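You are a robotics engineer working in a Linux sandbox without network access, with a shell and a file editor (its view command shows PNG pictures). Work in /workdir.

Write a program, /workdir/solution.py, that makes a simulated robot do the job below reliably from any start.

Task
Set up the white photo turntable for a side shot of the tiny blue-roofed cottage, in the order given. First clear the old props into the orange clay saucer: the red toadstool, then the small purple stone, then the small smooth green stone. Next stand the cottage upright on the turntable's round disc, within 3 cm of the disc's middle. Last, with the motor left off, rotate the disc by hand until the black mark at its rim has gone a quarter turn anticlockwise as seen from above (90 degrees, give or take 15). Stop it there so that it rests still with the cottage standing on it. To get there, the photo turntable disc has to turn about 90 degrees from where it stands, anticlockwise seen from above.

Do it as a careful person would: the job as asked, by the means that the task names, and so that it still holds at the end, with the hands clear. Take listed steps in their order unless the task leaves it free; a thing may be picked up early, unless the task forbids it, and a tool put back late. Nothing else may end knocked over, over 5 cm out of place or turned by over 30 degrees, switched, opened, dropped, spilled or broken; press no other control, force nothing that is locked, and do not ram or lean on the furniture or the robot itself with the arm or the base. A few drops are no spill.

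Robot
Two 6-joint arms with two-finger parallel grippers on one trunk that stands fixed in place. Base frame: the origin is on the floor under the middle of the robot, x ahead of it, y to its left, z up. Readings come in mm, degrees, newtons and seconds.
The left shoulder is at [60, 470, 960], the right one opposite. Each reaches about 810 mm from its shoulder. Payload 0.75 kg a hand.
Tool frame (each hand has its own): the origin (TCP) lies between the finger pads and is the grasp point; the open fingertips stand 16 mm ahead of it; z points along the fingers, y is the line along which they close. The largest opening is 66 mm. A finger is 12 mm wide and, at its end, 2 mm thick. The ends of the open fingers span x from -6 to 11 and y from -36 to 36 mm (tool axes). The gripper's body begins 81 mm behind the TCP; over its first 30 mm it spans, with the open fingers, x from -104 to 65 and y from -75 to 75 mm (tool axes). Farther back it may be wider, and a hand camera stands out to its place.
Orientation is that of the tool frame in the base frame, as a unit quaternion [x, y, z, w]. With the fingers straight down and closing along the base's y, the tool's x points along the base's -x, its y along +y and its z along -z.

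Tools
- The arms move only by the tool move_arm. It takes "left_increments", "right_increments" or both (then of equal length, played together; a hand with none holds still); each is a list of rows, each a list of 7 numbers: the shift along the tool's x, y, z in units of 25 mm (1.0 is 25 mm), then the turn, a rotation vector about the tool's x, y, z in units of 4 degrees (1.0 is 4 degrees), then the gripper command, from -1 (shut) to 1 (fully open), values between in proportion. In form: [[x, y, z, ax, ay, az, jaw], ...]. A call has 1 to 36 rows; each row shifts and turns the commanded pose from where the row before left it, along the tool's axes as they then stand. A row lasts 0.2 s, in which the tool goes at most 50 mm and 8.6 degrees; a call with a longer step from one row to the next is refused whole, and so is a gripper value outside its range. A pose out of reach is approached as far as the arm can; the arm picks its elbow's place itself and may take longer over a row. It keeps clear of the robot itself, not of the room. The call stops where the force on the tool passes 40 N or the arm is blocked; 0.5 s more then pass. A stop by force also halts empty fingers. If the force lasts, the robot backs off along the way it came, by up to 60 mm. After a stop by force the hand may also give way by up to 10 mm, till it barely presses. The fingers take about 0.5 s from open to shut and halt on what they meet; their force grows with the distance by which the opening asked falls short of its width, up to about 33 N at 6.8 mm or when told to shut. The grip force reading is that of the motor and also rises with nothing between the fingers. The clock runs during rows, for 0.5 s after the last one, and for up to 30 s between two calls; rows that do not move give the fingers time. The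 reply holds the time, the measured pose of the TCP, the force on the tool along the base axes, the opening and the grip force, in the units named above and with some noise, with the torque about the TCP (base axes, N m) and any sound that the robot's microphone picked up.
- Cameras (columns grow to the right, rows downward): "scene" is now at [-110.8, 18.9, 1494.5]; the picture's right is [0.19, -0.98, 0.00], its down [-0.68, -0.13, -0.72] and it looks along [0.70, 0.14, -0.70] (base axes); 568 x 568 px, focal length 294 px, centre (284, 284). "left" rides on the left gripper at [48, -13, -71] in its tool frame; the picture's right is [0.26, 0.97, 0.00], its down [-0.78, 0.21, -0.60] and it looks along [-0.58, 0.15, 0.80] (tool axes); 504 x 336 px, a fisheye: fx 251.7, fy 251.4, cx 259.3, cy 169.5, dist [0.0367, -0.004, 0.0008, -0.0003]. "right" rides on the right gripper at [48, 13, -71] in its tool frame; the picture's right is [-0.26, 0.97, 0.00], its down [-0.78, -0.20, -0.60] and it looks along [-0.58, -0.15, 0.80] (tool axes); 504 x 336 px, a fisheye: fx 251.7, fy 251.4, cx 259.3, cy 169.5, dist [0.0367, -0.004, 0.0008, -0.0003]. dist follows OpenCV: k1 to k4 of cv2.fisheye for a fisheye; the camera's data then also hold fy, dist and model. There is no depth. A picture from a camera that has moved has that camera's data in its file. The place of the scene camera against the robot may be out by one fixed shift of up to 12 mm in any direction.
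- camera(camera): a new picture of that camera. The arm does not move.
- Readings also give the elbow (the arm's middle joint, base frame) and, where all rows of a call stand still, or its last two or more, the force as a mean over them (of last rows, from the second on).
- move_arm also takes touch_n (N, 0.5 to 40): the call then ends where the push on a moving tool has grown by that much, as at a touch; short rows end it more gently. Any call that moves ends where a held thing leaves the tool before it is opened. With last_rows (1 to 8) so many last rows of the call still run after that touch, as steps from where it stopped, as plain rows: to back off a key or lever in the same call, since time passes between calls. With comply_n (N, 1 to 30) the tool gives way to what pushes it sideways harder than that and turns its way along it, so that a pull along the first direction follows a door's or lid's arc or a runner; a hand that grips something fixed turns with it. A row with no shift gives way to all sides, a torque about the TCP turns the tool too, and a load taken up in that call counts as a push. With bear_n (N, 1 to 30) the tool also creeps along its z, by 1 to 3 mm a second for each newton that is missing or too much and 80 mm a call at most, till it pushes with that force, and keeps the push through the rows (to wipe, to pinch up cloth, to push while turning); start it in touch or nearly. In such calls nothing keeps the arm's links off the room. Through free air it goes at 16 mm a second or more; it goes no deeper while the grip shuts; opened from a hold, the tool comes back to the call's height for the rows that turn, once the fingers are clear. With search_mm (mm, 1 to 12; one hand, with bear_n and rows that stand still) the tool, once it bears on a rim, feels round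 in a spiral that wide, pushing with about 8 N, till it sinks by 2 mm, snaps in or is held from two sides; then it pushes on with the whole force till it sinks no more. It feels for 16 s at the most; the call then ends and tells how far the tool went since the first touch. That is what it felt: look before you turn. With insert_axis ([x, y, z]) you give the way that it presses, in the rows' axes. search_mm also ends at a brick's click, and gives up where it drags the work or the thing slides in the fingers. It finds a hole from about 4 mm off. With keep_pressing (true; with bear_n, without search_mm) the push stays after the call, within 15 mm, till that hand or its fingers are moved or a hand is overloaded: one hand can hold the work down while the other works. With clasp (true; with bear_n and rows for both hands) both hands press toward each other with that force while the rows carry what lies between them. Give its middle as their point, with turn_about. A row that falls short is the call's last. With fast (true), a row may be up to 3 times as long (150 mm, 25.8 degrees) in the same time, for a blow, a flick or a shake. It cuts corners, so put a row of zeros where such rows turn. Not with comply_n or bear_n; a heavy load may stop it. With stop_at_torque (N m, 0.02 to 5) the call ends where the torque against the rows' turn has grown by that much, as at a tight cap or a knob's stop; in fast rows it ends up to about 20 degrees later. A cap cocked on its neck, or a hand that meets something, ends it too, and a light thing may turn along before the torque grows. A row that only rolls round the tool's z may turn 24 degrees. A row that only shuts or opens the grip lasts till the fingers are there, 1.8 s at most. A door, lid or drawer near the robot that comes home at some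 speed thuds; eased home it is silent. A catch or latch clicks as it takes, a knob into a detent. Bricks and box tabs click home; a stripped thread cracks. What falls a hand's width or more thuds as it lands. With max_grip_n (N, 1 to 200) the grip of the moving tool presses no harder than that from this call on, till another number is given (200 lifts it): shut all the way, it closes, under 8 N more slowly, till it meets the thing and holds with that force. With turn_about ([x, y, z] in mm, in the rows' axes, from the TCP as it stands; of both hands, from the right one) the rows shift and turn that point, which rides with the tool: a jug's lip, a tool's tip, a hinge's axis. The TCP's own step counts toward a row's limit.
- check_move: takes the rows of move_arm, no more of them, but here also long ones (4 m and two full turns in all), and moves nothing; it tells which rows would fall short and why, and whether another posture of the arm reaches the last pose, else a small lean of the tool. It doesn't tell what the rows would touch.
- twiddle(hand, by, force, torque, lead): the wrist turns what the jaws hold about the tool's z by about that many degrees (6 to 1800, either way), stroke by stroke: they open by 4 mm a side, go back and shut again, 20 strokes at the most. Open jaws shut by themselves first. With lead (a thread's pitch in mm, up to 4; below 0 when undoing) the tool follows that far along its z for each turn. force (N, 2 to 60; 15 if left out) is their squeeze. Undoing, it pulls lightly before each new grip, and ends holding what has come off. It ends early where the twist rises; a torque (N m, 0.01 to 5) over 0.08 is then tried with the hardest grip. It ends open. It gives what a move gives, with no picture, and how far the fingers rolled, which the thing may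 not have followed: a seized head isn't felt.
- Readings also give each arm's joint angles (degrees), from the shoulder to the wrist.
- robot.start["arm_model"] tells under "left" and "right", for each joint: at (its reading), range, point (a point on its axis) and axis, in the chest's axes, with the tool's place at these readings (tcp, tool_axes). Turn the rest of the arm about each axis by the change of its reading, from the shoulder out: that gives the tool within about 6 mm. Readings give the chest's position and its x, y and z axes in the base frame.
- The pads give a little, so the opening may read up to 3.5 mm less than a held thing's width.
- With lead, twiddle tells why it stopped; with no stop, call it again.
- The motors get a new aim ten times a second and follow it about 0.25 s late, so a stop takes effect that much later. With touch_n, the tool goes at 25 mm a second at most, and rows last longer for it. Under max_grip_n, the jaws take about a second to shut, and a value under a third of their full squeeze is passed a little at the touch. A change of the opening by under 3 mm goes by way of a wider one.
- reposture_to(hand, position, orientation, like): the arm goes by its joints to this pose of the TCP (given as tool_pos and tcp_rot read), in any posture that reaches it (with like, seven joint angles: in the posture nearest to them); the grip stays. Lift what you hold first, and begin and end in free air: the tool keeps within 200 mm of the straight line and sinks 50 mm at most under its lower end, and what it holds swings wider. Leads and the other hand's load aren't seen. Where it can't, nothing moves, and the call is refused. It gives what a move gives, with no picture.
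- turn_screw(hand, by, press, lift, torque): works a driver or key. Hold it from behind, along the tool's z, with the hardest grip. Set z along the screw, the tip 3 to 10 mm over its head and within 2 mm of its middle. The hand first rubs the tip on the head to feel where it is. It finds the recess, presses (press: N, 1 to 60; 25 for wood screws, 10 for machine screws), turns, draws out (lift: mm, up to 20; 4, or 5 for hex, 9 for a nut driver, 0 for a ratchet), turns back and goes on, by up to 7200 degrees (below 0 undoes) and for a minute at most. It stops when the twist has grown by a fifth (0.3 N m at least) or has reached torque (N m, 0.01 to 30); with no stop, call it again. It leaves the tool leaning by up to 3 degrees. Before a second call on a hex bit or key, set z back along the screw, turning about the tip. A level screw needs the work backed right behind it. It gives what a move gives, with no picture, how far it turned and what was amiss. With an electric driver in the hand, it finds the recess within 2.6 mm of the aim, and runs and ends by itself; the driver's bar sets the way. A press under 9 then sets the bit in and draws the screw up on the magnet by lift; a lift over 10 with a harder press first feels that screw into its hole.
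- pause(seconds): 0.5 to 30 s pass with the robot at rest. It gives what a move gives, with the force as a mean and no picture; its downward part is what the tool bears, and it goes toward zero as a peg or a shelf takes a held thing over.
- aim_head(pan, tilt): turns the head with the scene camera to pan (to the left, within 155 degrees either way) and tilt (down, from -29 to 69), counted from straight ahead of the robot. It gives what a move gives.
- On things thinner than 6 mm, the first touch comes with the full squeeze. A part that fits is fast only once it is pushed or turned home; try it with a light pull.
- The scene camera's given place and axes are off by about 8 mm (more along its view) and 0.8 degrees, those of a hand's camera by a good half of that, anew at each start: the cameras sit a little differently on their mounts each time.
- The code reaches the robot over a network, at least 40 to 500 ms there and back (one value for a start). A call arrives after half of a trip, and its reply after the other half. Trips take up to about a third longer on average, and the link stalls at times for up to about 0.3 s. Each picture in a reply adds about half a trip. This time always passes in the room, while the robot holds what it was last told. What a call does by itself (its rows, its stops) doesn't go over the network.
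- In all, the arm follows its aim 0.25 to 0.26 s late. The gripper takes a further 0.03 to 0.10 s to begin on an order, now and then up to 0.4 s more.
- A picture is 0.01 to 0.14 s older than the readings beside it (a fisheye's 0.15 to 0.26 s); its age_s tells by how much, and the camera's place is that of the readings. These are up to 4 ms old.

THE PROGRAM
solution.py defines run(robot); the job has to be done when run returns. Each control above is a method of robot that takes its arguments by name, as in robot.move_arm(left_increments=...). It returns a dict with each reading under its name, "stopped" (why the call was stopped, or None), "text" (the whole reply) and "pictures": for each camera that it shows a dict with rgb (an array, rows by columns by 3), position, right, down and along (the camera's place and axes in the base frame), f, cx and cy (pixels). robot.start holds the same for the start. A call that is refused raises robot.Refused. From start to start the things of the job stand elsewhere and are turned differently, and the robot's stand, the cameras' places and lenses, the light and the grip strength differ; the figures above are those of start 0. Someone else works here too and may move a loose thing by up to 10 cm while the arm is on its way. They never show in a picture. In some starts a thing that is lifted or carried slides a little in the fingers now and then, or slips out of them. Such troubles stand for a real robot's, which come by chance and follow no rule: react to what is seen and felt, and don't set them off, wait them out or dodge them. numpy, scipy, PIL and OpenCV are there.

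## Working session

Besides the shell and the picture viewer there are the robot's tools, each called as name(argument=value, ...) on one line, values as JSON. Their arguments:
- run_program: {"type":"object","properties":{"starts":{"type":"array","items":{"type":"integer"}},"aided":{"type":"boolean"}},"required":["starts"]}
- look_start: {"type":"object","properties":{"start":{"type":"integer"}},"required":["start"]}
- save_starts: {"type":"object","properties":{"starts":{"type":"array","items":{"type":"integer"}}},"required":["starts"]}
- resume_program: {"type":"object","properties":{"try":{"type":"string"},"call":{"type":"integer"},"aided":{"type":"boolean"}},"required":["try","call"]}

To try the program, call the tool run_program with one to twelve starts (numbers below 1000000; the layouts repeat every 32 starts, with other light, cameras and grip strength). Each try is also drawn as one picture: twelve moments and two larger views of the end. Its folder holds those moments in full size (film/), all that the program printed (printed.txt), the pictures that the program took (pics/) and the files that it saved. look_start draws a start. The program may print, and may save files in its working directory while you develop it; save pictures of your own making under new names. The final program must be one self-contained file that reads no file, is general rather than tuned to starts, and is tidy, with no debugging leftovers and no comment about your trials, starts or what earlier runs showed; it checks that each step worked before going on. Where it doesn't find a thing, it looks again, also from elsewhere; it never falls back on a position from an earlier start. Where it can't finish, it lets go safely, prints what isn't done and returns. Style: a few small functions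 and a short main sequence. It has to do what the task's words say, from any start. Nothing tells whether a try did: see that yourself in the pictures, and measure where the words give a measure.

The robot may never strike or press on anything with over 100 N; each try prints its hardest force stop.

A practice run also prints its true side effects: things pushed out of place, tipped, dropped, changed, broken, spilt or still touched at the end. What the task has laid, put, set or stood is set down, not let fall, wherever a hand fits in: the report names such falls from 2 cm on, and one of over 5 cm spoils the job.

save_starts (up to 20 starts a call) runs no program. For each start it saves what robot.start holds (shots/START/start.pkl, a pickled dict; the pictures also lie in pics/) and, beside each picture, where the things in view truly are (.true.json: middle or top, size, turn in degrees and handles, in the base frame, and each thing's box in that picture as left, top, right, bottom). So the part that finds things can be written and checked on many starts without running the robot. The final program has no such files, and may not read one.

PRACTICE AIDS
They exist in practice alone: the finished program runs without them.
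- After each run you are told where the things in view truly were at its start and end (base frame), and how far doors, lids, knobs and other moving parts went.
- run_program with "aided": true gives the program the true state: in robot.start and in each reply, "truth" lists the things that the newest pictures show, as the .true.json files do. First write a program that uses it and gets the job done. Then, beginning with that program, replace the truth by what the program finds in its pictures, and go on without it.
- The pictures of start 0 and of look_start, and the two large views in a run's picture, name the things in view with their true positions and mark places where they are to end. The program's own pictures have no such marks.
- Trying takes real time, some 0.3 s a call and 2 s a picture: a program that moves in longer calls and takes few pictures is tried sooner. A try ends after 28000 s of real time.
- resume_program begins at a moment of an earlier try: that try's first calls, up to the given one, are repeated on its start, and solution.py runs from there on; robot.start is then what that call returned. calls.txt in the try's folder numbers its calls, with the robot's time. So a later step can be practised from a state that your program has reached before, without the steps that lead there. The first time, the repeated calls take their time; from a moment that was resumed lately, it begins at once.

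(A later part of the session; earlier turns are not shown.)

```bash
cd /workdir && wc -l p1.py p2.py dev.py && cat p1.py
```

```text
  323 p1.py
  618 p2.py
   59 dev.py
 1000 total
"""Clear the photo turntable into the saucer, stand the cottage on it and turn the disc a quarter.

Lengths are in mm, angles in degrees, poses are 4 x 4 matrices in the robot's base frame.
"""
from contextlib import suppress
from itertools import product

import cv2
import numpy as np
from scipy.ndimage import label, maximum_filter, minimum_filter
from scipy.optimize import least_squares
from scipy.spatial import ConvexHull, cKDTree
from scipy.spatial.transform import Rotation

BENCH, SAUCER_FLOOR, HOUSING, DISC = LEVELS = 880.0, 884.0, 975.0, 988.0
DISC_RADIUS, HOUSING_HALF = 125, 160
X, Y, Z = np.eye(3)
UPPER_ARM, FOREARM, HAND, REACH = 305.85, 300, 199.75, 580
WAIST, SHOULDER, ELBOW, TWIST, WRIST, ROLL = range(6)
FINGERTIPS = np.array([(6.5, -34, 16), (6.5, 34, 16)])
OPEN, WIDE, NARROW = 66, 56, 38
HEADINGS = np.arange(0, 360, 15)
LEANS = np.array([(out, side) for side in (0, -15, 15) for out in (-20, -10, 0, 10, 20, 25, 30, 35, 40, 45, 50, 55)])
HOVER, CEILING = 60, 1120


class Failure(Exception):
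    """A step that cannot be finished."""


# ---------------------------------------------------------------- geometry

def frame(shift=(0, 0, 0), turn=(0, 0, 0)):
    pose = np.eye(4)
    pose[:3, :3] = cv2.Rodrigues(np.radians(turn))[0]
    pose[:3, 3] = shift
    return pose


def turn_of(pose):
    return Rotation.from_matrix(pose[:3, :3]).as_rotvec(degrees=True)


def carry(pose, points):
    return np.asarray(points) @ pose[:3, :3].T + pose[:3, 3]


def bearing(vector):
    return np.degrees(np.arctan2(vector[1], vector[0]))


def toward(angle):
    angle = np.radians(angle)
    return np.stack([np.cos(angle), np.sin(angle), 0 * angle], axis=-1)


def wrap(angle, period=360):
    return (angle + period / 2) % period - period / 2


def apart(a, b):
    """Level distance between two poses."""
    return np.linalg.norm(a[:2, 3] - b[:2, 3])


def hand_pose(point, heading, lean, side=0):
    """Fingers down, then leaning out towards the heading and to its side. They close across the heading."""
    return frame(point, heading * Z) @ frame(turn=side * X) @ frame(turn=(180 - lean) * Y)


def grid(*axes):
    return np.stack(np.meshgrid(*axes, indexing='ij'), axis=-1).reshape(-1, len(axes)).astype(float)


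def rings(*circles):
    return np.vstack([radius * toward(np.arange(0, 360, 12)) + z * Z for radius, z in circles])


def pebble(*size):
    return rings(*[(np.cos(a), 1 + np.sin(a)) for a in np.linspace(-1.2, 1.2, 7)]) * size / 2


def housing(rounding=22):
    """Points on the turntable's rounded housing, and their normals."""
    low, high = np.array([(10 - HOUSING_HALF, -HOUSING_HALF, BENCH), (HOUSING_HALF, HOUSING_HALF, HOUSING)])
    box = grid(*map(np.linspace, low, high, (53, 53, 17)))
    box = box[((box == low) | (box == high)).any(axis=1)]
    core = np.clip(box, low + rounding, high - rounding)
    normals = (box - core) / np.linalg.norm(box - core, axis=1, keepdims=True)
    return core + rounding * normals, normals


# ---------------------------------------------------------------- things

class Thing:
    """shape: points of its coloured part. tint: a score of log(R/G) and log(B/G), over 1 where it is
    surely that colour. waist: the height at which it is gripped. awkward: the cost of each heading (counted
    from its long axis) and lean of the hand. rocks: the tilt from which it rights itself.
    guise: another shape that it may show. tilt: how far it has fallen over, towards its +x."""

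    def __init__(self, name, shape, tint, waist=0, awkward=0, rocks=0, guise=None, tilt=0):
        self.name, self.shape, self.tint, self.waist, self.tilt = name, shape, tint, waist, tilt
        self.middle, self.round = shape.mean(axis=0), np.isscalar(awkward)
        self.guesses = [(shape, yaw, 0) for yaw in ([0] if self.round else (0, 90, 180, 270) if tilt else (30, 90, 150))]
        self.guesses += [(guise, yaw, 0.2) for yaw in ((60, 180, 300) if self.round else (60, 120)) if guise is not None]
        too_low = (LEANS[:, 1] != 0) & (waist < 20)
        self.awkward = 0 * ASKEW + awkward + np.where(too_low, np.inf, 0)
        # The cost of going from one lean to another: leaving the thing as it lies, or upright.
        upturn = tilt * toward(HEADINGS)[:, None, None, :2]
        askance = [np.linalg.norm(LEANS - LEANS[:, None] - turn, axis=-1) / (rocks + 1) for turn in (0, upturn)]
        self.keeping, self.righting = [np.where((off < 1) & ~too_low, 1.5 * off ** 2, np.inf) for off in askance]
        pads = frame((-3.5, 0, min(-4, waist - 18.5)))
        self.grips = np.array([[hand_pose(waist * Z, heading, *lean) @ pads for lean in LEANS] for heading in HEADINGS])


def toppled(shape, waist, tilt, yaw=0):
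    """The shape tipped over about its waist and lying on the floor, and the waist's height then."""
    shape = carry(frame(turn=tilt * Y) @ frame(-waist * Z, yaw * Z), shape)
    return shape - shape[:, 2].min() * Z, -shape[:, 2].min()


ASKEW = np.sin(np.radians(HEADINGS[:, None])) ** 2
SQUARELY = (wrap(HEADINGS[:, None], 90) / 8) ** 2 + ASKEW * (1 + 0.6 * abs(LEANS[:, 1]))
CAP = rings((13.5, 16), (12.5, 21), (9.5, 25.5), (5, 28.5))
ROOF = np.vstack([grid((-18, 0, 18), (-14.7, 0, 14.7), [19]), grid((-18, 0, 18), [0], (29, 33))])
TOADSTOOL = Thing('red toadstool', CAP, lambda r, b: np.minimum(r + 1.1 * b - 0.08, r - b - 0.2) / 0.2,
                  waist=18, rocks=5, guise=toppled(CAP, 20, 80)[0])
PURPLE = Thing('purple stone', pebble(29, 21, 17), lambda r, b: np.minimum(r + 0.02, b - 0.06) / 0.1,
               waist=8.5, awkward=2 * ASKEW, rocks=30)
GREEN = Thing('green stone', pebble(33, 26, 18), lambda r, b: np.minimum(-r - 0.02, 0.27 - abs(b + 0.3)) / 0.12,
              waist=9, awkward=1.5 * ASKEW, rocks=30)
COTTAGE = Thing('cottage', ROOF, lambda r, b: np.minimum(b + 0.15, 0.12 - r + 0.4 * np.minimum(b, 0.15)) / 0.24,
                waist=21, awkward=SQUARELY, rocks=15, guise=ROOF[ROOF[:, 1] >= 0])
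FALLEN = [Thing('fallen cottage', shape, COTTAGE.tint, waist, SQUARELY, rocks=28, tilt=83)
          for shape, waist in (toppled(ROOF, COTTAGE.waist, 83, yaw) for yaw in (0, 90))]
SAUCER = Thing('saucer', rings((46, 18), (40, 9), (34, 0)), lambda r, b: np.minimum(r - 0.35, -b - 0.15) / 0.16)
PROPS = TOADSTOOL, PURPLE, GREEN
THINGS = (SAUCER, COTTAGE) + PROPS


# ---------------------------------------------------------------- seeing

class View:
    """A picture with its camera."""

    def __init__(self, picture):
        self.pose = frame(picture['position'])
        self.pose[:3, :3] = np.column_stack([picture[key] for key in ('right', 'down', 'along')])
        self.focal = np.array([picture['f'], picture.get('fy', picture['f'])])
        self.centre = np.array([picture['cx'], picture['cy']])
        self.lens = np.append(picture['dist'][::-1], 1) if 'dist' in picture else None
        rgb = cv2.GaussianBlur(picture['rgb'].astype(np.float32), (0, 0), 0.7)
        r, g, b = cv2.split(np.log(rgb + 8))
        self.red, self.blue, self.light = r - g, b - g, rgb.max(axis=2)
        self.size = np.array(self.light.shape[::-1])

    def pixels(self, points):
        local = (np.asarray(points) - self.pose[:3, 3]) @ self.pose[:3, :3]
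        side = np.linalg.norm(local[..., :2], axis=-1, keepdims=True) + 1e-9
        angle = np.minimum(np.arctan2(side, local[..., 2:]), 1.5)
        radius = np.tan(angle) if self.lens is None else angle * np.polyval(self.lens, angle ** 2)
        return local[..., :2] / side * radius * self.focal + self.centre

    def on_level(self, pixel, z):
        offset = (pixel - self.centre) / self.focal
        radius = np.linalg.norm(offset) + 1e-9
        angle = np.arctan(radius)
        for _ in range(0 if self.lens is None else 6):
            angle = radius / np.polyval(self.lens, angle ** 2)
        ray = self.pose[:3, :3] @ np.append(offset / radius * np.sin(angle), np.cos(angle))
        return self.pose[:3, 3] + ray * (z - self.pose[2, 3]) / min(ray[2], -1e-3)

    def sample(self, image, points):
        at = np.clip(np.rint(self.pixels(points)), 0, self.size - 1).astype(int)
        return image[at[..., 1], at[..., 0]]

    def contrast(self, image, template, poses):
        """How well a template of (points, weight) parts suits the image at each pose."""
        return sum(weight * self.sample(image, [carry(pose, points) for pose in poses]).mean(axis=1)
                   for points, weight in template)


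def find_turntable(view):
    """The turntable's pose on the floor plan, from its white housing on the black plate."""
    along = np.arange(-130, 131, 20)
    template = [(grid(along[::3], along[::3], [HOUSING]), 1)]
    for size, z, weight in (151, BENCH + 22, 0.5), (164, BENCH + 6, -1), (176, BENCH + 6, -1), (185, BENCH, 1):
        template.append((np.vstack([grid([11 - size], along, [z]), grid(along, [-size], [z])]), weight))
    best = frame()
    for steps in (grid(range(300, 750, 8), range(-200, 600, 8), [0]),
                  grid(range(-14, 15, 2), range(-14, 15, 2), range(-8, 9))):
        poses = [best @ frame((x, y, 0), yaw * Z) for x, y, yaw in steps]
        scores = view.contrast(np.log(view.light + 20), template, poses)
        best = poses[scores.argmax()]
    return best if scores.max() > 3.8 else None


def centre_turntable(views, table):
    """Shift the turntable till the outline of its white housing runs along the sharpest edges in all these views."""
    (points, normals), scores = housing(), 0
    poses = [table @ frame(shift) for shift in grid(range(-20, 21), range(-20, 21), [0])]
    for view in views:
        sight = points - carry(np.linalg.inv(table), view.pose[:3, 3])
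        rim = (abs((sight * normals).sum(axis=1)) < 0.12 * np.linalg.norm(sight, axis=1)) & (normals[:, 2] > 0)
        template = [(points[rim] - 3 * normals[rim], 1), (points[rim] + 3 * normals[rim], -1)]
        scores += view.contrast(view.light, template, poses)
    return poses[scores.argmax()]


def find_jars(view, table):
    """Points filling the glass jars, whose foot, lid and walls look greyer than the wood."""
    def walls(radius):
        return grid([0], (-radius, radius), range(20, 160, 10))

    template = [(rings((46, 2)), 1.5), (rings((59, 0)), -1), (rings((32, 2)), -0.5), (walls(47), 1), (walls(60), -1),
                (rings((45, 165)), 1), (rings((25, 165)), -0.5), (rings((68, 165)), -0.5)]
    feet = carry(table, grid(range(-150, 100, 5), range(-800, -250, 5), [BENCH]))
    poses = [frame(foot, bearing(foot - view.pose[:3, 3]) * Z) for foot in feet]
    scores = view.contrast(np.clip(view.blue, -0.42, -0.05), template, poses)
    for _ in range(2):
        if scores.max() > 0.17:
            foot = feet[scores.argmax()]
            yield foot + rings(*grid((18, 36, 55), range(0, 181, 10)))
            scores[np.linalg.norm(feet - foot, axis=1) < 140] = 0


def outlines(view, thing):
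    """Convex outlines of the patches in the thing's colour, cut from loosely to strictly, and whether each is vivid."""
    tint = thing.tint(view.red, view.blue)
    for least, dimmest in (0, 70), (0.3, 70), (0.6, 70), (0.2, 20), (0.6, 20), (1, 20), (1.4, 20), (1.8, 20), (2.2, 20):
        mask = ((tint > least) & (view.light > np.where(tint > 1, 20, dimmest))).astype(np.uint8)
        for patch in cv2.findContours(mask, cv2.RETR_LIST, cv2.CHAIN_APPROX_SIMPLE)[0]:
            if cv2.contourArea(patch, True) < -8:
                filled = cv2.fillConvexPoly(np.zeros_like(mask), cv2.convexHull(patch), 1)
                most, best = np.percentile(tint[filled > 0], (40, 80))
                if most > 0:
                    yield cv2.findContours(filled, cv2.RETR_LIST, cv2.CHAIN_APPROX_NONE)[0][0][:, 0], best > 0.9


def fit_outline(view, shape, edge, start):
    """Shift and turn a shape from the start pose till it fills the outline: (misfit in pixels, pose)."""
    def pose(x):
        return frame(start[:3, 3] + (x[0], x[1], 0), x[2] * Z) @ frame(turn=turn_of(start))

    def misfit(x):
        sides = ConvexHull(view.pixels(carry(pose(x), shape)), qhull_options='QJ').equations
        return np.append((edge @ sides[:, :2].T + sides[:, 2]).max(axis=1) + 0.5 - x[3], 2 * x[3])

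    fit = least_squares(misfit, np.ones(4), loss='cauchy', f_scale=1.5, ftol=1e-3, diff_step=1e-3, x_scale=(1, 1, 5, 1))
    return np.abs(fit.fun[:-1]).mean() + 0.3 * abs(fit.x[3]), pose(fit.x)


def matches(view, thing, level_at, expected=None):
    """Poses of the thing that explain a patch, each with a doubt that is under 1 for a good match.
    Where the thing is expected, a paler and rougher patch will do."""
    for (edge, vivid), level in product(outlines(view, thing), LEVELS):
        inside = edge[((edge > 1) & (edge < view.size - 2)).all(axis=1)]
        foot = view.on_level(edge.mean(axis=0), level + thing.middle[2])
        foot[2], sight = level, foot - view.pose[:3, 3]
        awaited = expected is not None and apart(frame(foot), expected) < 20
        plain = len(inside) > 0.55 * len(edge) and sight[2] < -0.27 * np.linalg.norm(sight)
        if plain and (vivid or awaited) and level_at(foot, thing) == level:
            for shape, yaw, doubt in thing.guesses:
                guess, area = frame(foot, (bearing(sight) + yaw) * Z), cv2.contourArea(edge)
                if 0.4 < area / ConvexHull(view.pixels(carry(guess, shape))).volume < 1.8:
                    misfit, pose = fit_outline(view, shape, inside[::len(inside) // 90 + 1], guess)
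                    if not (awaited and thing.tilt and pose[:, 0] @ expected[:, 0] < 0):
                        yield (doubt + misfit / (0.45 + 0.04 * np.sqrt(area))) / (2.5 if awaited else 1), pose


def find(view, thing, level_at, expected=None):
    """The pose that matches best, if any does."""
    return min([*matches(view, thing, level_at, expected), (1, None)], key=lambda match: match[0])[1]


def agreed_matches(views, thing, level_at):
    """All the matches in these views, each with the support that it has from all of them."""
    found = [(seen_in, doubt, pose) for seen_in, view in enumerate(views) for doubt, pose in matches(view, thing, level_at)]
    seen_in, doubts, x, y, yaws = np.reshape([(*rest, *pose[:2, 3], bearing(pose[:, 0])) for *rest, pose in found], (-1, 5)).T
    for _, _, pose in found:
        turned = wrap(yaws - bearing(pose[:, 0]), 360 if thing.tilt else 180)
        votes = 1.3 - doubts - (np.hypot(x - pose[0, 3], y - pose[1, 3]) / 7) ** 2 - (turned / 40) ** 2
        yield sum(votes[seen_in == view].max(initial=0) for view in range(len(views))), pose


def find_plants(view, table, loose):
    """Points filling the low moss and the potted plants: upright columns whose strong colour hides the wood."""
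    wood = carry(table, grid(range(-150, 150, 10), range(-450, -220, 10), [BENCH]))
    clay, moss = view.red > 0.5, view.blue < np.median(view.sample(view.blue, wood)) - 0.25
    other = np.ones(clay.shape, np.uint8)
    for points in loose:
        outline = cv2.convexHull(np.rint(view.pixels(points)).astype(np.int32))
        for thickness in -1, 5:
            cv2.drawContours(other, [outline], 0, 0, thickness)
    feet = carry(table, grid(range(-170, 260, 8), range(-800, -200, 8), [BENCH]))
    columns = feet[:, None] + np.arange(4, 45, 10)[:, None] * Z
    pots = feet[view.sample(clay & other, columns).all(axis=1), None] + grid((-12, 12), (-20, 20), range(10, 140, 15))
    cushions = columns[view.sample(moss & other, columns[:, :3]).all(axis=1), :3]
    return np.vstack([pots.reshape(-1, 3), cushions.reshape(-1, 3)])


def find_mark(view, table):
    """Bearing of the black mark from the disc's middle: a short dark streak with white all round it."""
    angles, radii = np.arange(0, 360, 0.5), np.arange(84, 133, 2)
    points = table[:3, 3] + DISC * Z + radii[:, None, None] * toward(angles)
    pixels, light = view.pixels(points), np.log(view.sample(view.light, points) + 8)
    grey = np.hypot(view.sample(view.red, points), view.sample(view.blue, points)) < 0.35
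    usable = grey & ((pixels > 0) & (pixels < view.size)).all(axis=2)
    around = minimum_filter(light * (usable & (light > np.log(110))), footprint=np.pad(np.zeros((15, 17)), 1, constant_values=1), mode='wrap')
    depth = (around - maximum_filter(np.where(usable, light, np.inf), (5, 1)))[8:-8].max(axis=0)
    return float(angles[depth.argmax()]) if depth.max() > 0.08 else None


def find_fingertips(views, mount):
    """Pixels of the open fingertips: they alone stay dark in all of a hand camera's pictures."""
    light, tool = np.max([view.light for view in views], axis=0), views[0].pose @ np.linalg.inv(mount)
    for tip in FINGERTIPS:
        guess, root = views[0].pixels(carry(tool, [tip, tip * (0, 1.1, 0)]))
        left, top = guess.astype(int) - 50
        shade = light[top:top + 101, left:left + 101].T
        patches = label(shade < np.percentile(shade, (2, 70)) @ (0.65, 0.35))[0]
        finger = np.argwhere(patches == np.bincount(patches[patches > 0]).argmax()) + (left, top)
        yield finger[np.argsort(finger @ (root - guess))[:5]].mean(axis=0)
```

```bash
cd /workdir && sed -n 1,420p p2.py
```

```text
from p1 import *


# ---------------------------------------------------------------- arms

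class Arm:
    """One arm, steered by its joints. offset and mount hold the errors of their readings and of its camera's seat."""

    def __init__(self, robot, hand):
        self.robot, self.hand, self.opening, self.parked, self.taken_from = robot, hand, OPEN, False, None
        self.shoulder = np.add(robot.start['arm_model'][hand]['point'][SHOULDER], robot.start['chest position'])
        self.rest = np.array([25 * np.sign(self.shoulder[1]), -11, 64, 0, 100, 0])
        self.read(robot.start)
        self.aim, self.offset = self.reading, np.zeros(6)
        self.mount = np.linalg.inv(self.pose) @ View(robot.start['pictures'][hand]).pose

    @property
    def joints(self):
        return self.reading + self.offset

    @property
    def pose(self):
        return self.pose_at(self.joints)

    @property
    def holding(self):
        return self.opening == 0 and 13 < self.width < 47

    def pose_at(self, joints):
        pose = frame(self.shoulder)
        for angle, axis, link in zip(joints, (Z, Y, Y, Z, Y, Z), (0, 0, UPPER_ARM, FOREARM, 0, HAND)):
            pose = pose @ frame(link * Z, angle * axis)
        return pose

    def span(self, pose):
        """From the shoulder to the wrist."""
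        return pose[..., :3, 3] - HAND * pose[..., :3, 2] - self.shoulder

    def solve(self, pose):
        """Joint angles for a tool pose, or for a row of them."""
        x, y, z = self.span(pose).T
        elbow = np.arccos(np.minimum(1, (x ** 2 + y ** 2 + z ** 2 - UPPER_ARM ** 2 - FOREARM ** 2) / (2 * UPPER_ARM * FOREARM)))
        shoulder = np.arctan2(np.hypot(x, y), z) - np.arctan2(FOREARM * np.sin(elbow), UPPER_ARM + FOREARM * np.cos(elbow))
        forearm = Rotation.from_euler('ZY', np.transpose([np.arctan2(y, x), shoulder + elbow]))
        wrist = (forearm.inv() * Rotation.from_matrix(pose[..., :3, :3])).as_euler('ZYZ')
        return np.degrees([np.arctan2(y, x), shoulder, elbow, *wrist.T]).T

    def solve_with(self, pose, shoulder):
        """Joint angles with the shoulder's given: the hand's lean gives way instead of its place."""
        def error(joints):
            miss = np.linalg.solve(pose, self.pose_at(joints))
            return np.r_[miss[:3, 3], 0.4 * turn_of(miss), 30 * (joints[SHOULDER] - shoulder)]

        return least_squares(error, self.solve(pose), xtol=1e-5, ftol=1e-5).x

    def raised(self, pose, height, reach=REACH):
        """The pose lifted, and drawn towards the shoulder as far as the reach demands."""
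        pose = frame(height * Z) @ pose
        span = self.span(pose)
        pose[:2, 3] += span[:2] * min(0, np.sqrt(reach ** 2 - span[2] ** 2) / np.linalg.norm(span[:2]) - 1)
        return pose

    def over(self, pose):
        """Where the hand waits before going down to a pose, with that place in its camera's view."""
        return self.raised(frame(-HOVER * pose[:3, 2] * (1, 1, 0)) @ pose, HOVER)

    def read(self, reply):
        """Take in the readings, and tell whether the call ran to its end."""
        turn = Rotation.from_quat(reply[self.hand + '_tcp_rot']).as_rotvec(degrees=True)
        self.reading = self.solve(frame(reply[self.hand + '_tool_pos'], turn))
        self.width = reply[self.hand + '_gripper_width']
        if reply['stopped']:
            self.aim = self.reading
            if 'left the tool' in reply['stopped']:
                raise Failure(f'something slipped out of the {self.hand} hand')
        return not reply['stopped']

    def steps_to(self, aim, count):
        poses = [self.pose_at(joints) for joints in np.linspace(self.aim, aim, count + 1)]
        return np.array([(step[:3, 3], turn_of(step)) for step in np.linalg.solve(poses[:-1], poses[1:])])

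    def play(self, aims, pace=6):
        """Send the motors through these aims, at pace mm a row. False if the arm was stopped."""
        rows = []
        for aim in aims:
            count = int(8 * (np.linalg.norm(self.steps_to(aim, 8), axis=2) / (pace, 8)).max()) + 1
            rows += [np.r_[shift / 25, turn / 4, 2 * self.opening / OPEN - 1].tolist() for shift, turn in self.steps_to(aim, count)]
            self.aim = aim
        return all(self.read(self.robot.move_arm(**{self.hand + '_increments': rows[first:first + 36]}, max_grip_n=20))
                   for first in range(0, len(rows), 36))

    def lag(self, joints):
        """How far the aim of each soft joint has to lie from these angles, by the way that it has to go."""
        load = np.linalg.norm((self.pose_at(joints)[:3, 3] - self.shoulder)[:2]) / 500
        sag, friction = np.array([(0, -1.3 * load, -0.5, 0, 0, 0), (0.12, 1.3 * load - 0.25, 0.3, 0.12, 0.12, 0.1)])
        return sag + friction * np.clip((joints - self.joints) / 0.15, -1, 1)

    def head_for(self, joints, pace=6, bias=0):
        return self.play([joints - self.offset + self.lag(joints) + bias], pace)

    def follow(self, way, pace=30):
        """Go through these joint angles. The friction of shoulder and elbow turning against each other
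        can set off a force stop; then they first both lift the hand, and both lower it after."""
        def by_crest(joints):
            crest = (self.joints + joints) / 2
            crest[[SHOULDER, ELBOW]] = np.minimum(self.joints, joints)[[SHOULDER, ELBOW]] - 2
            return self.head_for(crest, pace) and self.head_for(joints, pace / 2)

        for joints in way:
            if not (self.head_for(joints, pace) or by_crest(joints) or by_crest(joints)):
                raise Failure(f'the {self.hand} arm is held up')

    def settle(self, pose, tries):
        """Close the last millimetres by the readings, without the shoulder, which sticks most. False if a touch ends it."""
        bias = 0
        for _ in range(tries):
            if np.linalg.norm((pose - self.pose)[:3, 3]) > 1.8:
                joints = self.solve_with(pose, self.joints[SHOULDER])
                if not self.head_for(joints, bias=bias) or self.pose[2, 3] > pose[2, 3] + 8:
                    return False
                bias += (joints - self.joints) * (0.6, 0, 0.4, 0.6, 0.4, 0.6)
        return True

    def lower(self, pose):
        self.follow([self.solve_with(frame(24 * Z) @ pose, self.solve(pose)[SHOULDER])], pace=15)
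        if self.settle(frame(12 * Z) @ pose, 1):
            self.settle(pose, 3)

    def lift(self):
        start = self.pose
        self.settle(frame(28 * Z) @ start, 1)
        self.follow([self.solve(self.over(start))], pace=15)

    def grip(self, opening):
        self.opening = min(opening, OPEN)
        if not any(self.play([self.aim] * 3) for _ in range(3)):
            raise Failure(f'the {self.hand} fingers are held up')

    def jump(self, joints):
        """A long move high above the bench."""
        aim = joints - self.offset + self.lag(joints)
        pose = self.pose_at(aim)
        try:
            reply = self.robot.reposture_to(hand=self.hand, position=pose[:3, 3].tolist(), like=[0, 0, 0, 70, 0, 90, 0],
                                            orientation=Rotation.from_matrix(pose[:3, :3]).as_quat().tolist())
        except self.robot.Refused:
            self.follow([joints])
        else:
            self.aim = aim
            if not self.read(reply):
                self.follow([joints])
        self.parked = joints is self.rest

    def withdraw(self):
        if not self.parked:
            if self.pose[2, 3] < CEILING - 20:
                heights = np.linspace(0, CEILING - self.pose[2, 3], 4)[1:]
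                self.follow([self.solve(self.raised(self.pose, height)) for height in heights])
            self.jump(self.rest)

    def view(self):
        self.read(self.robot.pause(seconds=0.5))
        view = View(self.robot.camera(camera=self.hand)['pictures'][self.hand])
        view.pose, view.reading = self.pose @ self.mount, self.reading
        return view

    def gaze(self, target, back, swing, roll, height):
        """Look at a target from high up, standing back from it by so much."""
        heading = bearing(target - self.shoulder) + swing
        out = np.clip(np.linalg.norm((target - self.shoulder)[:2]) - back, 250, 540)
        pose = hand_pose(self.shoulder * (1, 1, 0) + out * toward(heading) + height * Z, heading, 0)
        sight = carry(np.linalg.inv(pose), target)
        tip = toward(bearing(sight) + 90) * np.degrees(np.arccos(sight[2] / np.linalg.norm(sight)))
        self.jump(self.solve(self.raised(pose @ frame(turn=tip) @ frame(turn=roll * Z) @ frame(turn=14 * Y), 0)))
        return self.view()


# ---------------------------------------------------------------- the scene

ON_DISC, ON_BENCH = (0, 0, DISC), (-50, -330, BENCH)
# Where each hand looks from: the target in the turntable's frame, then the rest of Arm.gaze's arguments.
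LOOKOUTS = {'left': [(ON_DISC, 90, -8, -70, 1130), (ON_DISC, 170, 8, 0, 1170), (ON_DISC, 60, 0, 70, 1110),
                     (ON_BENCH, 280, 0, 0, 1170), (ON_BENCH, 100, 0, -70, 1170), (ON_BENCH, 150, -10, 70, 1170)],
            'right': [(ON_BENCH, 220, 0, 0, 1180), (ON_BENCH, 60, 0, -70, 1160), (ON_BENCH, 100, 12, 70, 1160),
                      (ON_DISC, 250, 0, 0, 1160), (ON_BENCH, 140, -6, 30, 1170)]}


class Scene:
    """What the robot has seen: the turntable, what stands around it and where the loose things lie."""

    def __init__(self, robot):
        self.robot, self.arms = robot, [Arm(robot, hand) for hand in LOOKOUTS]
        self.head_error, self.places, self.fresh = frame(), {}, set()
        self.table = self.furniture = None

    def head_view(self):
        view = View(self.robot.camera(camera='scene')['pictures']['scene'])
        view.pose = view.pose @ self.head_error
        return view

    def level_at(self, point, thing):
        """The height of what a thing would rest on there; None outside the work area."""
        x, y, _ = carry(np.linalg.inv(self.table), point)
        if max(abs(x), abs(y)) < HOUSING_HALF:
            return DISC if np.hypot(x, y) < DISC_RADIUS else HOUSING
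        if thing is not SAUCER and SAUCER in self.places and apart(frame(point), self.places[SAUCER]) < 40:
            return SAUCER_FLOOR
        return BENCH if -197 < x < 190 and -650 < y < -HOUSING_HALF else None

    def look(self, view, *things, expected=None):
        """Note where the view shows these things, or all known ones, and return the ones that it shows."""
        seen = set()
        for thing in things or self.places:
            pose = find(view, thing, self.level_at, self.places[thing] if thing is expected or thing.tilt else None)
            if pose is not None:
                for place in self.places.values() if thing is SAUCER else ():
                    if place[2, 3] == SAUCER_FLOOR:
                        place[:3, 3] += (pose - self.places[SAUCER])[:3, 3]
                self.places[thing] = frame(pose[:3, 3]) if thing.round else pose
                seen.add(thing)
        self.fresh |= seen
        return seen

    def withdraw(self, but=None):
        for arm in self.arms:
            if arm is not but:
                arm.withdraw()

    def tour(self, arm):
        self.withdraw()
        arm.grip(OPEN)
        for target, *stance in LOOKOUTS[arm.hand]:
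            yield arm.gaze(carry(self.table, target), *stance)

    def views(self):
        """One view after another: from the head, then from both hands' lookouts."""
        self.withdraw()
        yield self.head_view()
        for arm in self.arms:
            yield from self.tour(arm)

    def search(self, *things):
        """Look round till these things have all been seen since a hand last touched anything."""
        views = self.views()
        for thing in things:
            while thing not in self.fresh:
                view = next(views, None)
                if view is None:
                    raise Failure(f'the {thing.name} is nowhere to be seen')
                self.look(view, *{**self.places, thing: None})

    def examine_cottage(self):
        """Whether it stands or has fallen: the form and the pose on which the views from all sides agree best."""
        views, votes = list(self.views()), [(0.7, None, None)]
        for form in COTTAGE, *FALLEN:
            self.places.pop(form, None)
            votes += [(support, form, pose) for support, pose in agreed_matches(views, form, self.level_at)]
        print('   votes', [round(max([v[0] for v in votes if v[1] is f], default=0), 1) for f in (COTTAGE, *FALLEN)])  # DEV
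        _, form, pose = max(votes, key=lambda vote: vote[0])
        if form is None:
            raise Failure('the cottage is nowhere to be seen')
        self.places[form] = pose
        self.fresh.add(form)
        return form

    def obstacles(self, but, above=BENCH):
        points = np.vstack([self.furniture] + [carry(pose, thing.shape) for thing, pose in self.places.items() if thing is not but])
        return cKDTree(points[points[:, 2] > above + 3])


def face_turntable(scene):
    scene.withdraw()
    for pan, tilt in (2, 46), (15, 40), (-15, 40):
        scene.robot.aim_head(pan=pan, tilt=tilt)
        scene.table = find_turntable(scene.head_view())
        if scene.table is not None:
            return
    raise Failure('the turntable is nowhere to be seen')


def calibrate(scene, head, tours):
    """Fit the errors of the joints and cameras so that all views agree on where the things lie."""
    views = [head] + sum(tours, [])
    sightings = [(view, thing, find(view, thing, scene.level_at)) for view in views for thing in THINGS]
    sightings = [(view, thing, pose, view.pixels(carry(pose, thing.middle))) for view, thing, pose in sightings if pose is not None]
    feet = {thing: np.median([s[2][:3, 3] for s in sightings if s[1] is thing], axis=0) for _, thing, _, _ in sightings}
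    middles = {thing: np.append(foot[:2], DISC if foot[2] > BENCH + 50 else BENCH) + thing.middle for thing, foot in feet.items()}
    given, mounts = head.pose, [arm.mount for arm in scene.arms]
    tips = [list(find_fingertips(tour, mount)) for tour, mount in zip(tours, mounts)]
    spread = np.ravel([[10] * 3, [0.7] * 3] + [(1.5, 0.7, 0.7), (3, 2, 3), (4, 4, 6), [0.4] * 3] * 2 + [[100] * 3] * len(THINGS))

    def misfit(x):
        errors = (x * spread).reshape(-1, 3)
        scene.head_error = frame(*errors[:2])
        head.pose, misses = given @ scene.head_error, []
        for arm, own, mount, tour, seen in zip(scene.arms, (errors[2:6], errors[6:10]), mounts, tours, tips):
            arm.offset, arm.mount = own[:2].ravel(), mount @ frame(*own[2:])
            for view in tour:
                view.pose = arm.pose_at(view.reading + arm.offset) @ arm.mount
            misses += list(tour[0].pixels(carry(tour[0].pose @ np.linalg.inv(arm.mount), FINGERTIPS)) - seen)
        for view, thing, _, seen in sightings:
            middle = middles[thing] + errors[10 + THINGS.index(thing)] * (1, 1, 0)
            misses.append((view.pixels(middle) - seen) * (2.5 if view is head else 1))
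        return np.append(misses, x)

    x = np.full(len(spread), 0.1)
    for loss in 'soft_l1', 'cauchy':
        x = least_squares(misfit, x, loss=loss, f_scale=2, ftol=1e-4).x
    agreed = np.linalg.norm(misfit(x)[8:-len(x)].reshape(-1, 2), axis=1) < 3
    return all(sum(ok and s[0] in tour for ok, s in zip(agreed, sightings)) >= 10 for tour in tours)


def map_furniture(scene, view):
    disc = rings(*[(radius, DISC) for radius in range(5, DISC_RADIUS + 1, 10)])
    switch = grid((-172, -162), range(80, 121, 10), BENCH + np.arange(32, 73, 10))
    backdrop = grid((165, 175, 185), range(-140, 141, 10), BENCH + np.arange(0, 320, 10))
    loose = [carry(pose, np.vstack([thing.shape, thing.shape * (1, 1, 0)])) for thing, pose in scene.places.items()]
    scene.furniture = np.vstack([carry(scene.table, np.vstack([housing()[0], disc, switch, backdrop])),
                                 find_plants(view, scene.table, loose), *find_jars(view, scene.table)])


def survey(scene):
    """Look round with all three cameras, make them agree, and map the bench."""
    face_turntable(scene)
    for _ in range(2):
        tours = [list(scene.tour(arm)) for arm in scene.arms]
        scene.withdraw()
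        scene.head_error = frame()
        head = scene.head_view()
        if calibrate(scene, head, tours):
            break
    else:
        raise Failure('the cameras do not agree on where things lie')
    scene.table = centre_turntable([head] + sum(tours, []), find_turntable(head))
    for thing in THINGS:
        if not any(scene.look(view, thing) for view in [head] + sum(tours, [])):
            scene.search(thing)
    map_furniture(scene, head)


# ---------------------------------------------------------------- planning

TURNED = np.add.outer(HEADINGS, HEADINGS) % 360 // HEADINGS[1]
HALFWAY = grid(range(-160, 100, 35), range(-390, -210, 35), [BENCH]), 90 * toward(np.arange(150, 300, 20)) + DISC * Z


def hand_balls(arm, opening):
    """Balls that fill the hand: x, y, z in the tool frame, radius, and the room wanted round each."""
    fingers = [(4 - 0.05 * back + edge * (1 + 0.14 * back), side * (opening / 2 + 1 + 0.18 * back), 14 - back,
                4 + 0.17 * back, 6 + 0.1 * back) for side, edge, back in grid((-1, 1), (-1, 1), (0, 8, 18, 30, 45, 60, 78))]
    rail = grid((-27, 0, 24), np.linspace(-72, 72, 7), [-87], [8], [18])
    bracket = grid((-55, -80, -103), (-20, 20), (-104, -128), [10], [18])
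    return np.vstack([fingers, rail, bracket, (*1.13 * arm.mount[:3, 3], 13, 15), grid([0], [0], (-140, -HAND), [45], [20])])


def crowding(arm, poses, balls, obstacles):
    """For each tool pose: 0 where hand and forearm have all the room they want, 1 where they touch or the wrist can't bend so."""
    joints = arm.solve(poses)
    slope = np.radians(joints[:, [SHOULDER]])
    elbows = UPPER_ARM * (np.sin(slope) * toward(joints[:, WAIST]) + np.cos(slope) * Z)
    forearms = arm.shoulder + np.linspace(elbows, arm.span(poses), 8, axis=1)
    hands = np.einsum('nij,kj->nki', poses[:, :3, :3], balls[:, :3]) + poses[:, None, :3, 3]
    radius, room = np.vstack([balls[:, 3:], [(40, 20)] * 8]).T
    distance = obstacles.query(np.hstack([hands, forearms]), distance_upper_bound=90)[0]
    strained = (joints[:, WRIST] < 20) | (abs(joints[:, TWIST:]) > (100, 120, 160)).any(axis=1)
    return np.maximum(np.clip(1 - (distance - radius) / room, 0, 1).max(axis=1), strained)


def grip_costs(arm, thing, place, opening, obstacles):
    """The cost of each heading and lean of the hand at a thing in this place; infinite out of reach.
    A nearly straight elbow or wrist makes the hand unsteady."""
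    poses = place @ thing.grips
    swivel = abs(wrap(HEADINGS + bearing(place[:, 0]) - bearing(place[:3, 3] - arm.shoulder)))[:, None]
    within = (np.linalg.norm(arm.span(poses), axis=2) < REACH + 20) & (swivel < 110)
    costs = np.where(within, ((LEANS / (45, 15)) ** 2).sum(axis=1) + 0.5 * (swivel / 90) ** 2, np.inf)
    if within.any():
        stages, joints = (poses[within], np.array([arm.over(pose) for pose in poses[within]])), arm.solve(poses[within])
        tight = np.max([crowding(arm, stage, hand_balls(arm, opening), obstacles) for stage in stages], axis=0)
        costs[within] += 3 * tight ** 2 / (1.02 - tight) + (36 / joints[:, ELBOW]) ** 3 + (28 / joints[:, WRIST]) ** 4
    return costs


def placing_costs(scene, arm, thing, spots, opening=None):
    """Costs by spot, by the thing's yaw there, and by heading and lean of the grip."""
    obstacles, opening = scene.obstacles(thing, spots[0][2]), opening or np.ptp(thing.shape[:, 0])
    return np.array([grip_costs(arm, thing, frame(spot), opening, obstacles)[TURNED] for spot in spots])


def free_spots(scene, thing, spots):
    spots = carry(scene.table, spots)
    return spots[scene.obstacles(thing, spots[0][2]).query(spots + 15 * Z)[0] > 32]


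def final_spots(scene, thing):
    """The disc's middle for the cottage; a fallen one is stood up wherever there is room. The props go
    round the saucer a third of a turn apart, so that the last one has the side towards the right hand."""
    if thing is COTTAGE:
        return [carry(scene.table, DISC * Z)]
    if thing.tilt:
        spots = HALFWAY[0] if scene.places[thing][2, 3] < HOUSING else np.vstack([DISC * Z, HALFWAY[1]])
        return free_spots(scene, thing, spots) + (COTTAGE.waist - thing.waist) * Z
    middle = scene.places[SAUCER][:3, 3] + (SAUCER_FLOOR - BENCH) * Z
    taken = {prop: scene.places[prop][:3, 3] - middle for prop in PROPS if prop is not thing and in_place(scene, prop)}
    thirds = [toward(bearing(place) - 120 * PROPS.index(prop)) for prop, place in taken.items()]
    start = bearing(sum(thirds)) if taken else bearing(scene.arms[1].shoulder - middle) + 120
    spots = 20 * toward(start + 120 * PROPS.index(thing) + np.arange(-30, 31, 15))
    room = np.array([min([31] + [np.linalg.norm(spot - place) for place in taken.values()]) for spot in spots])
    return middle + spots[room > room.max() - 1]


def halfway_costs(scene, thing, spots):
    """The free ones of these spots, and by spot and yaw the cost of taking the thing on from there."""
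    spots, onward = free_spots(scene, thing, spots), []
    for arm in scene.arms:
        finish = placing_costs(scene, arm, thing, final_spots(scene, thing)).min(axis=(0, 1, 2))
        onward.append(placing_costs(scene, arm, thing, spots, WIDE) + thing.awkward + (thing.righting + finish).min(axis=-1))
    near_edge = spots[:, 0, None] < scene.table[0, 3] - 140
    return spots, (np.min(onward, axis=(0, 3, 4)) + 4 + 1.5 * near_edge)[..., None, None]
```

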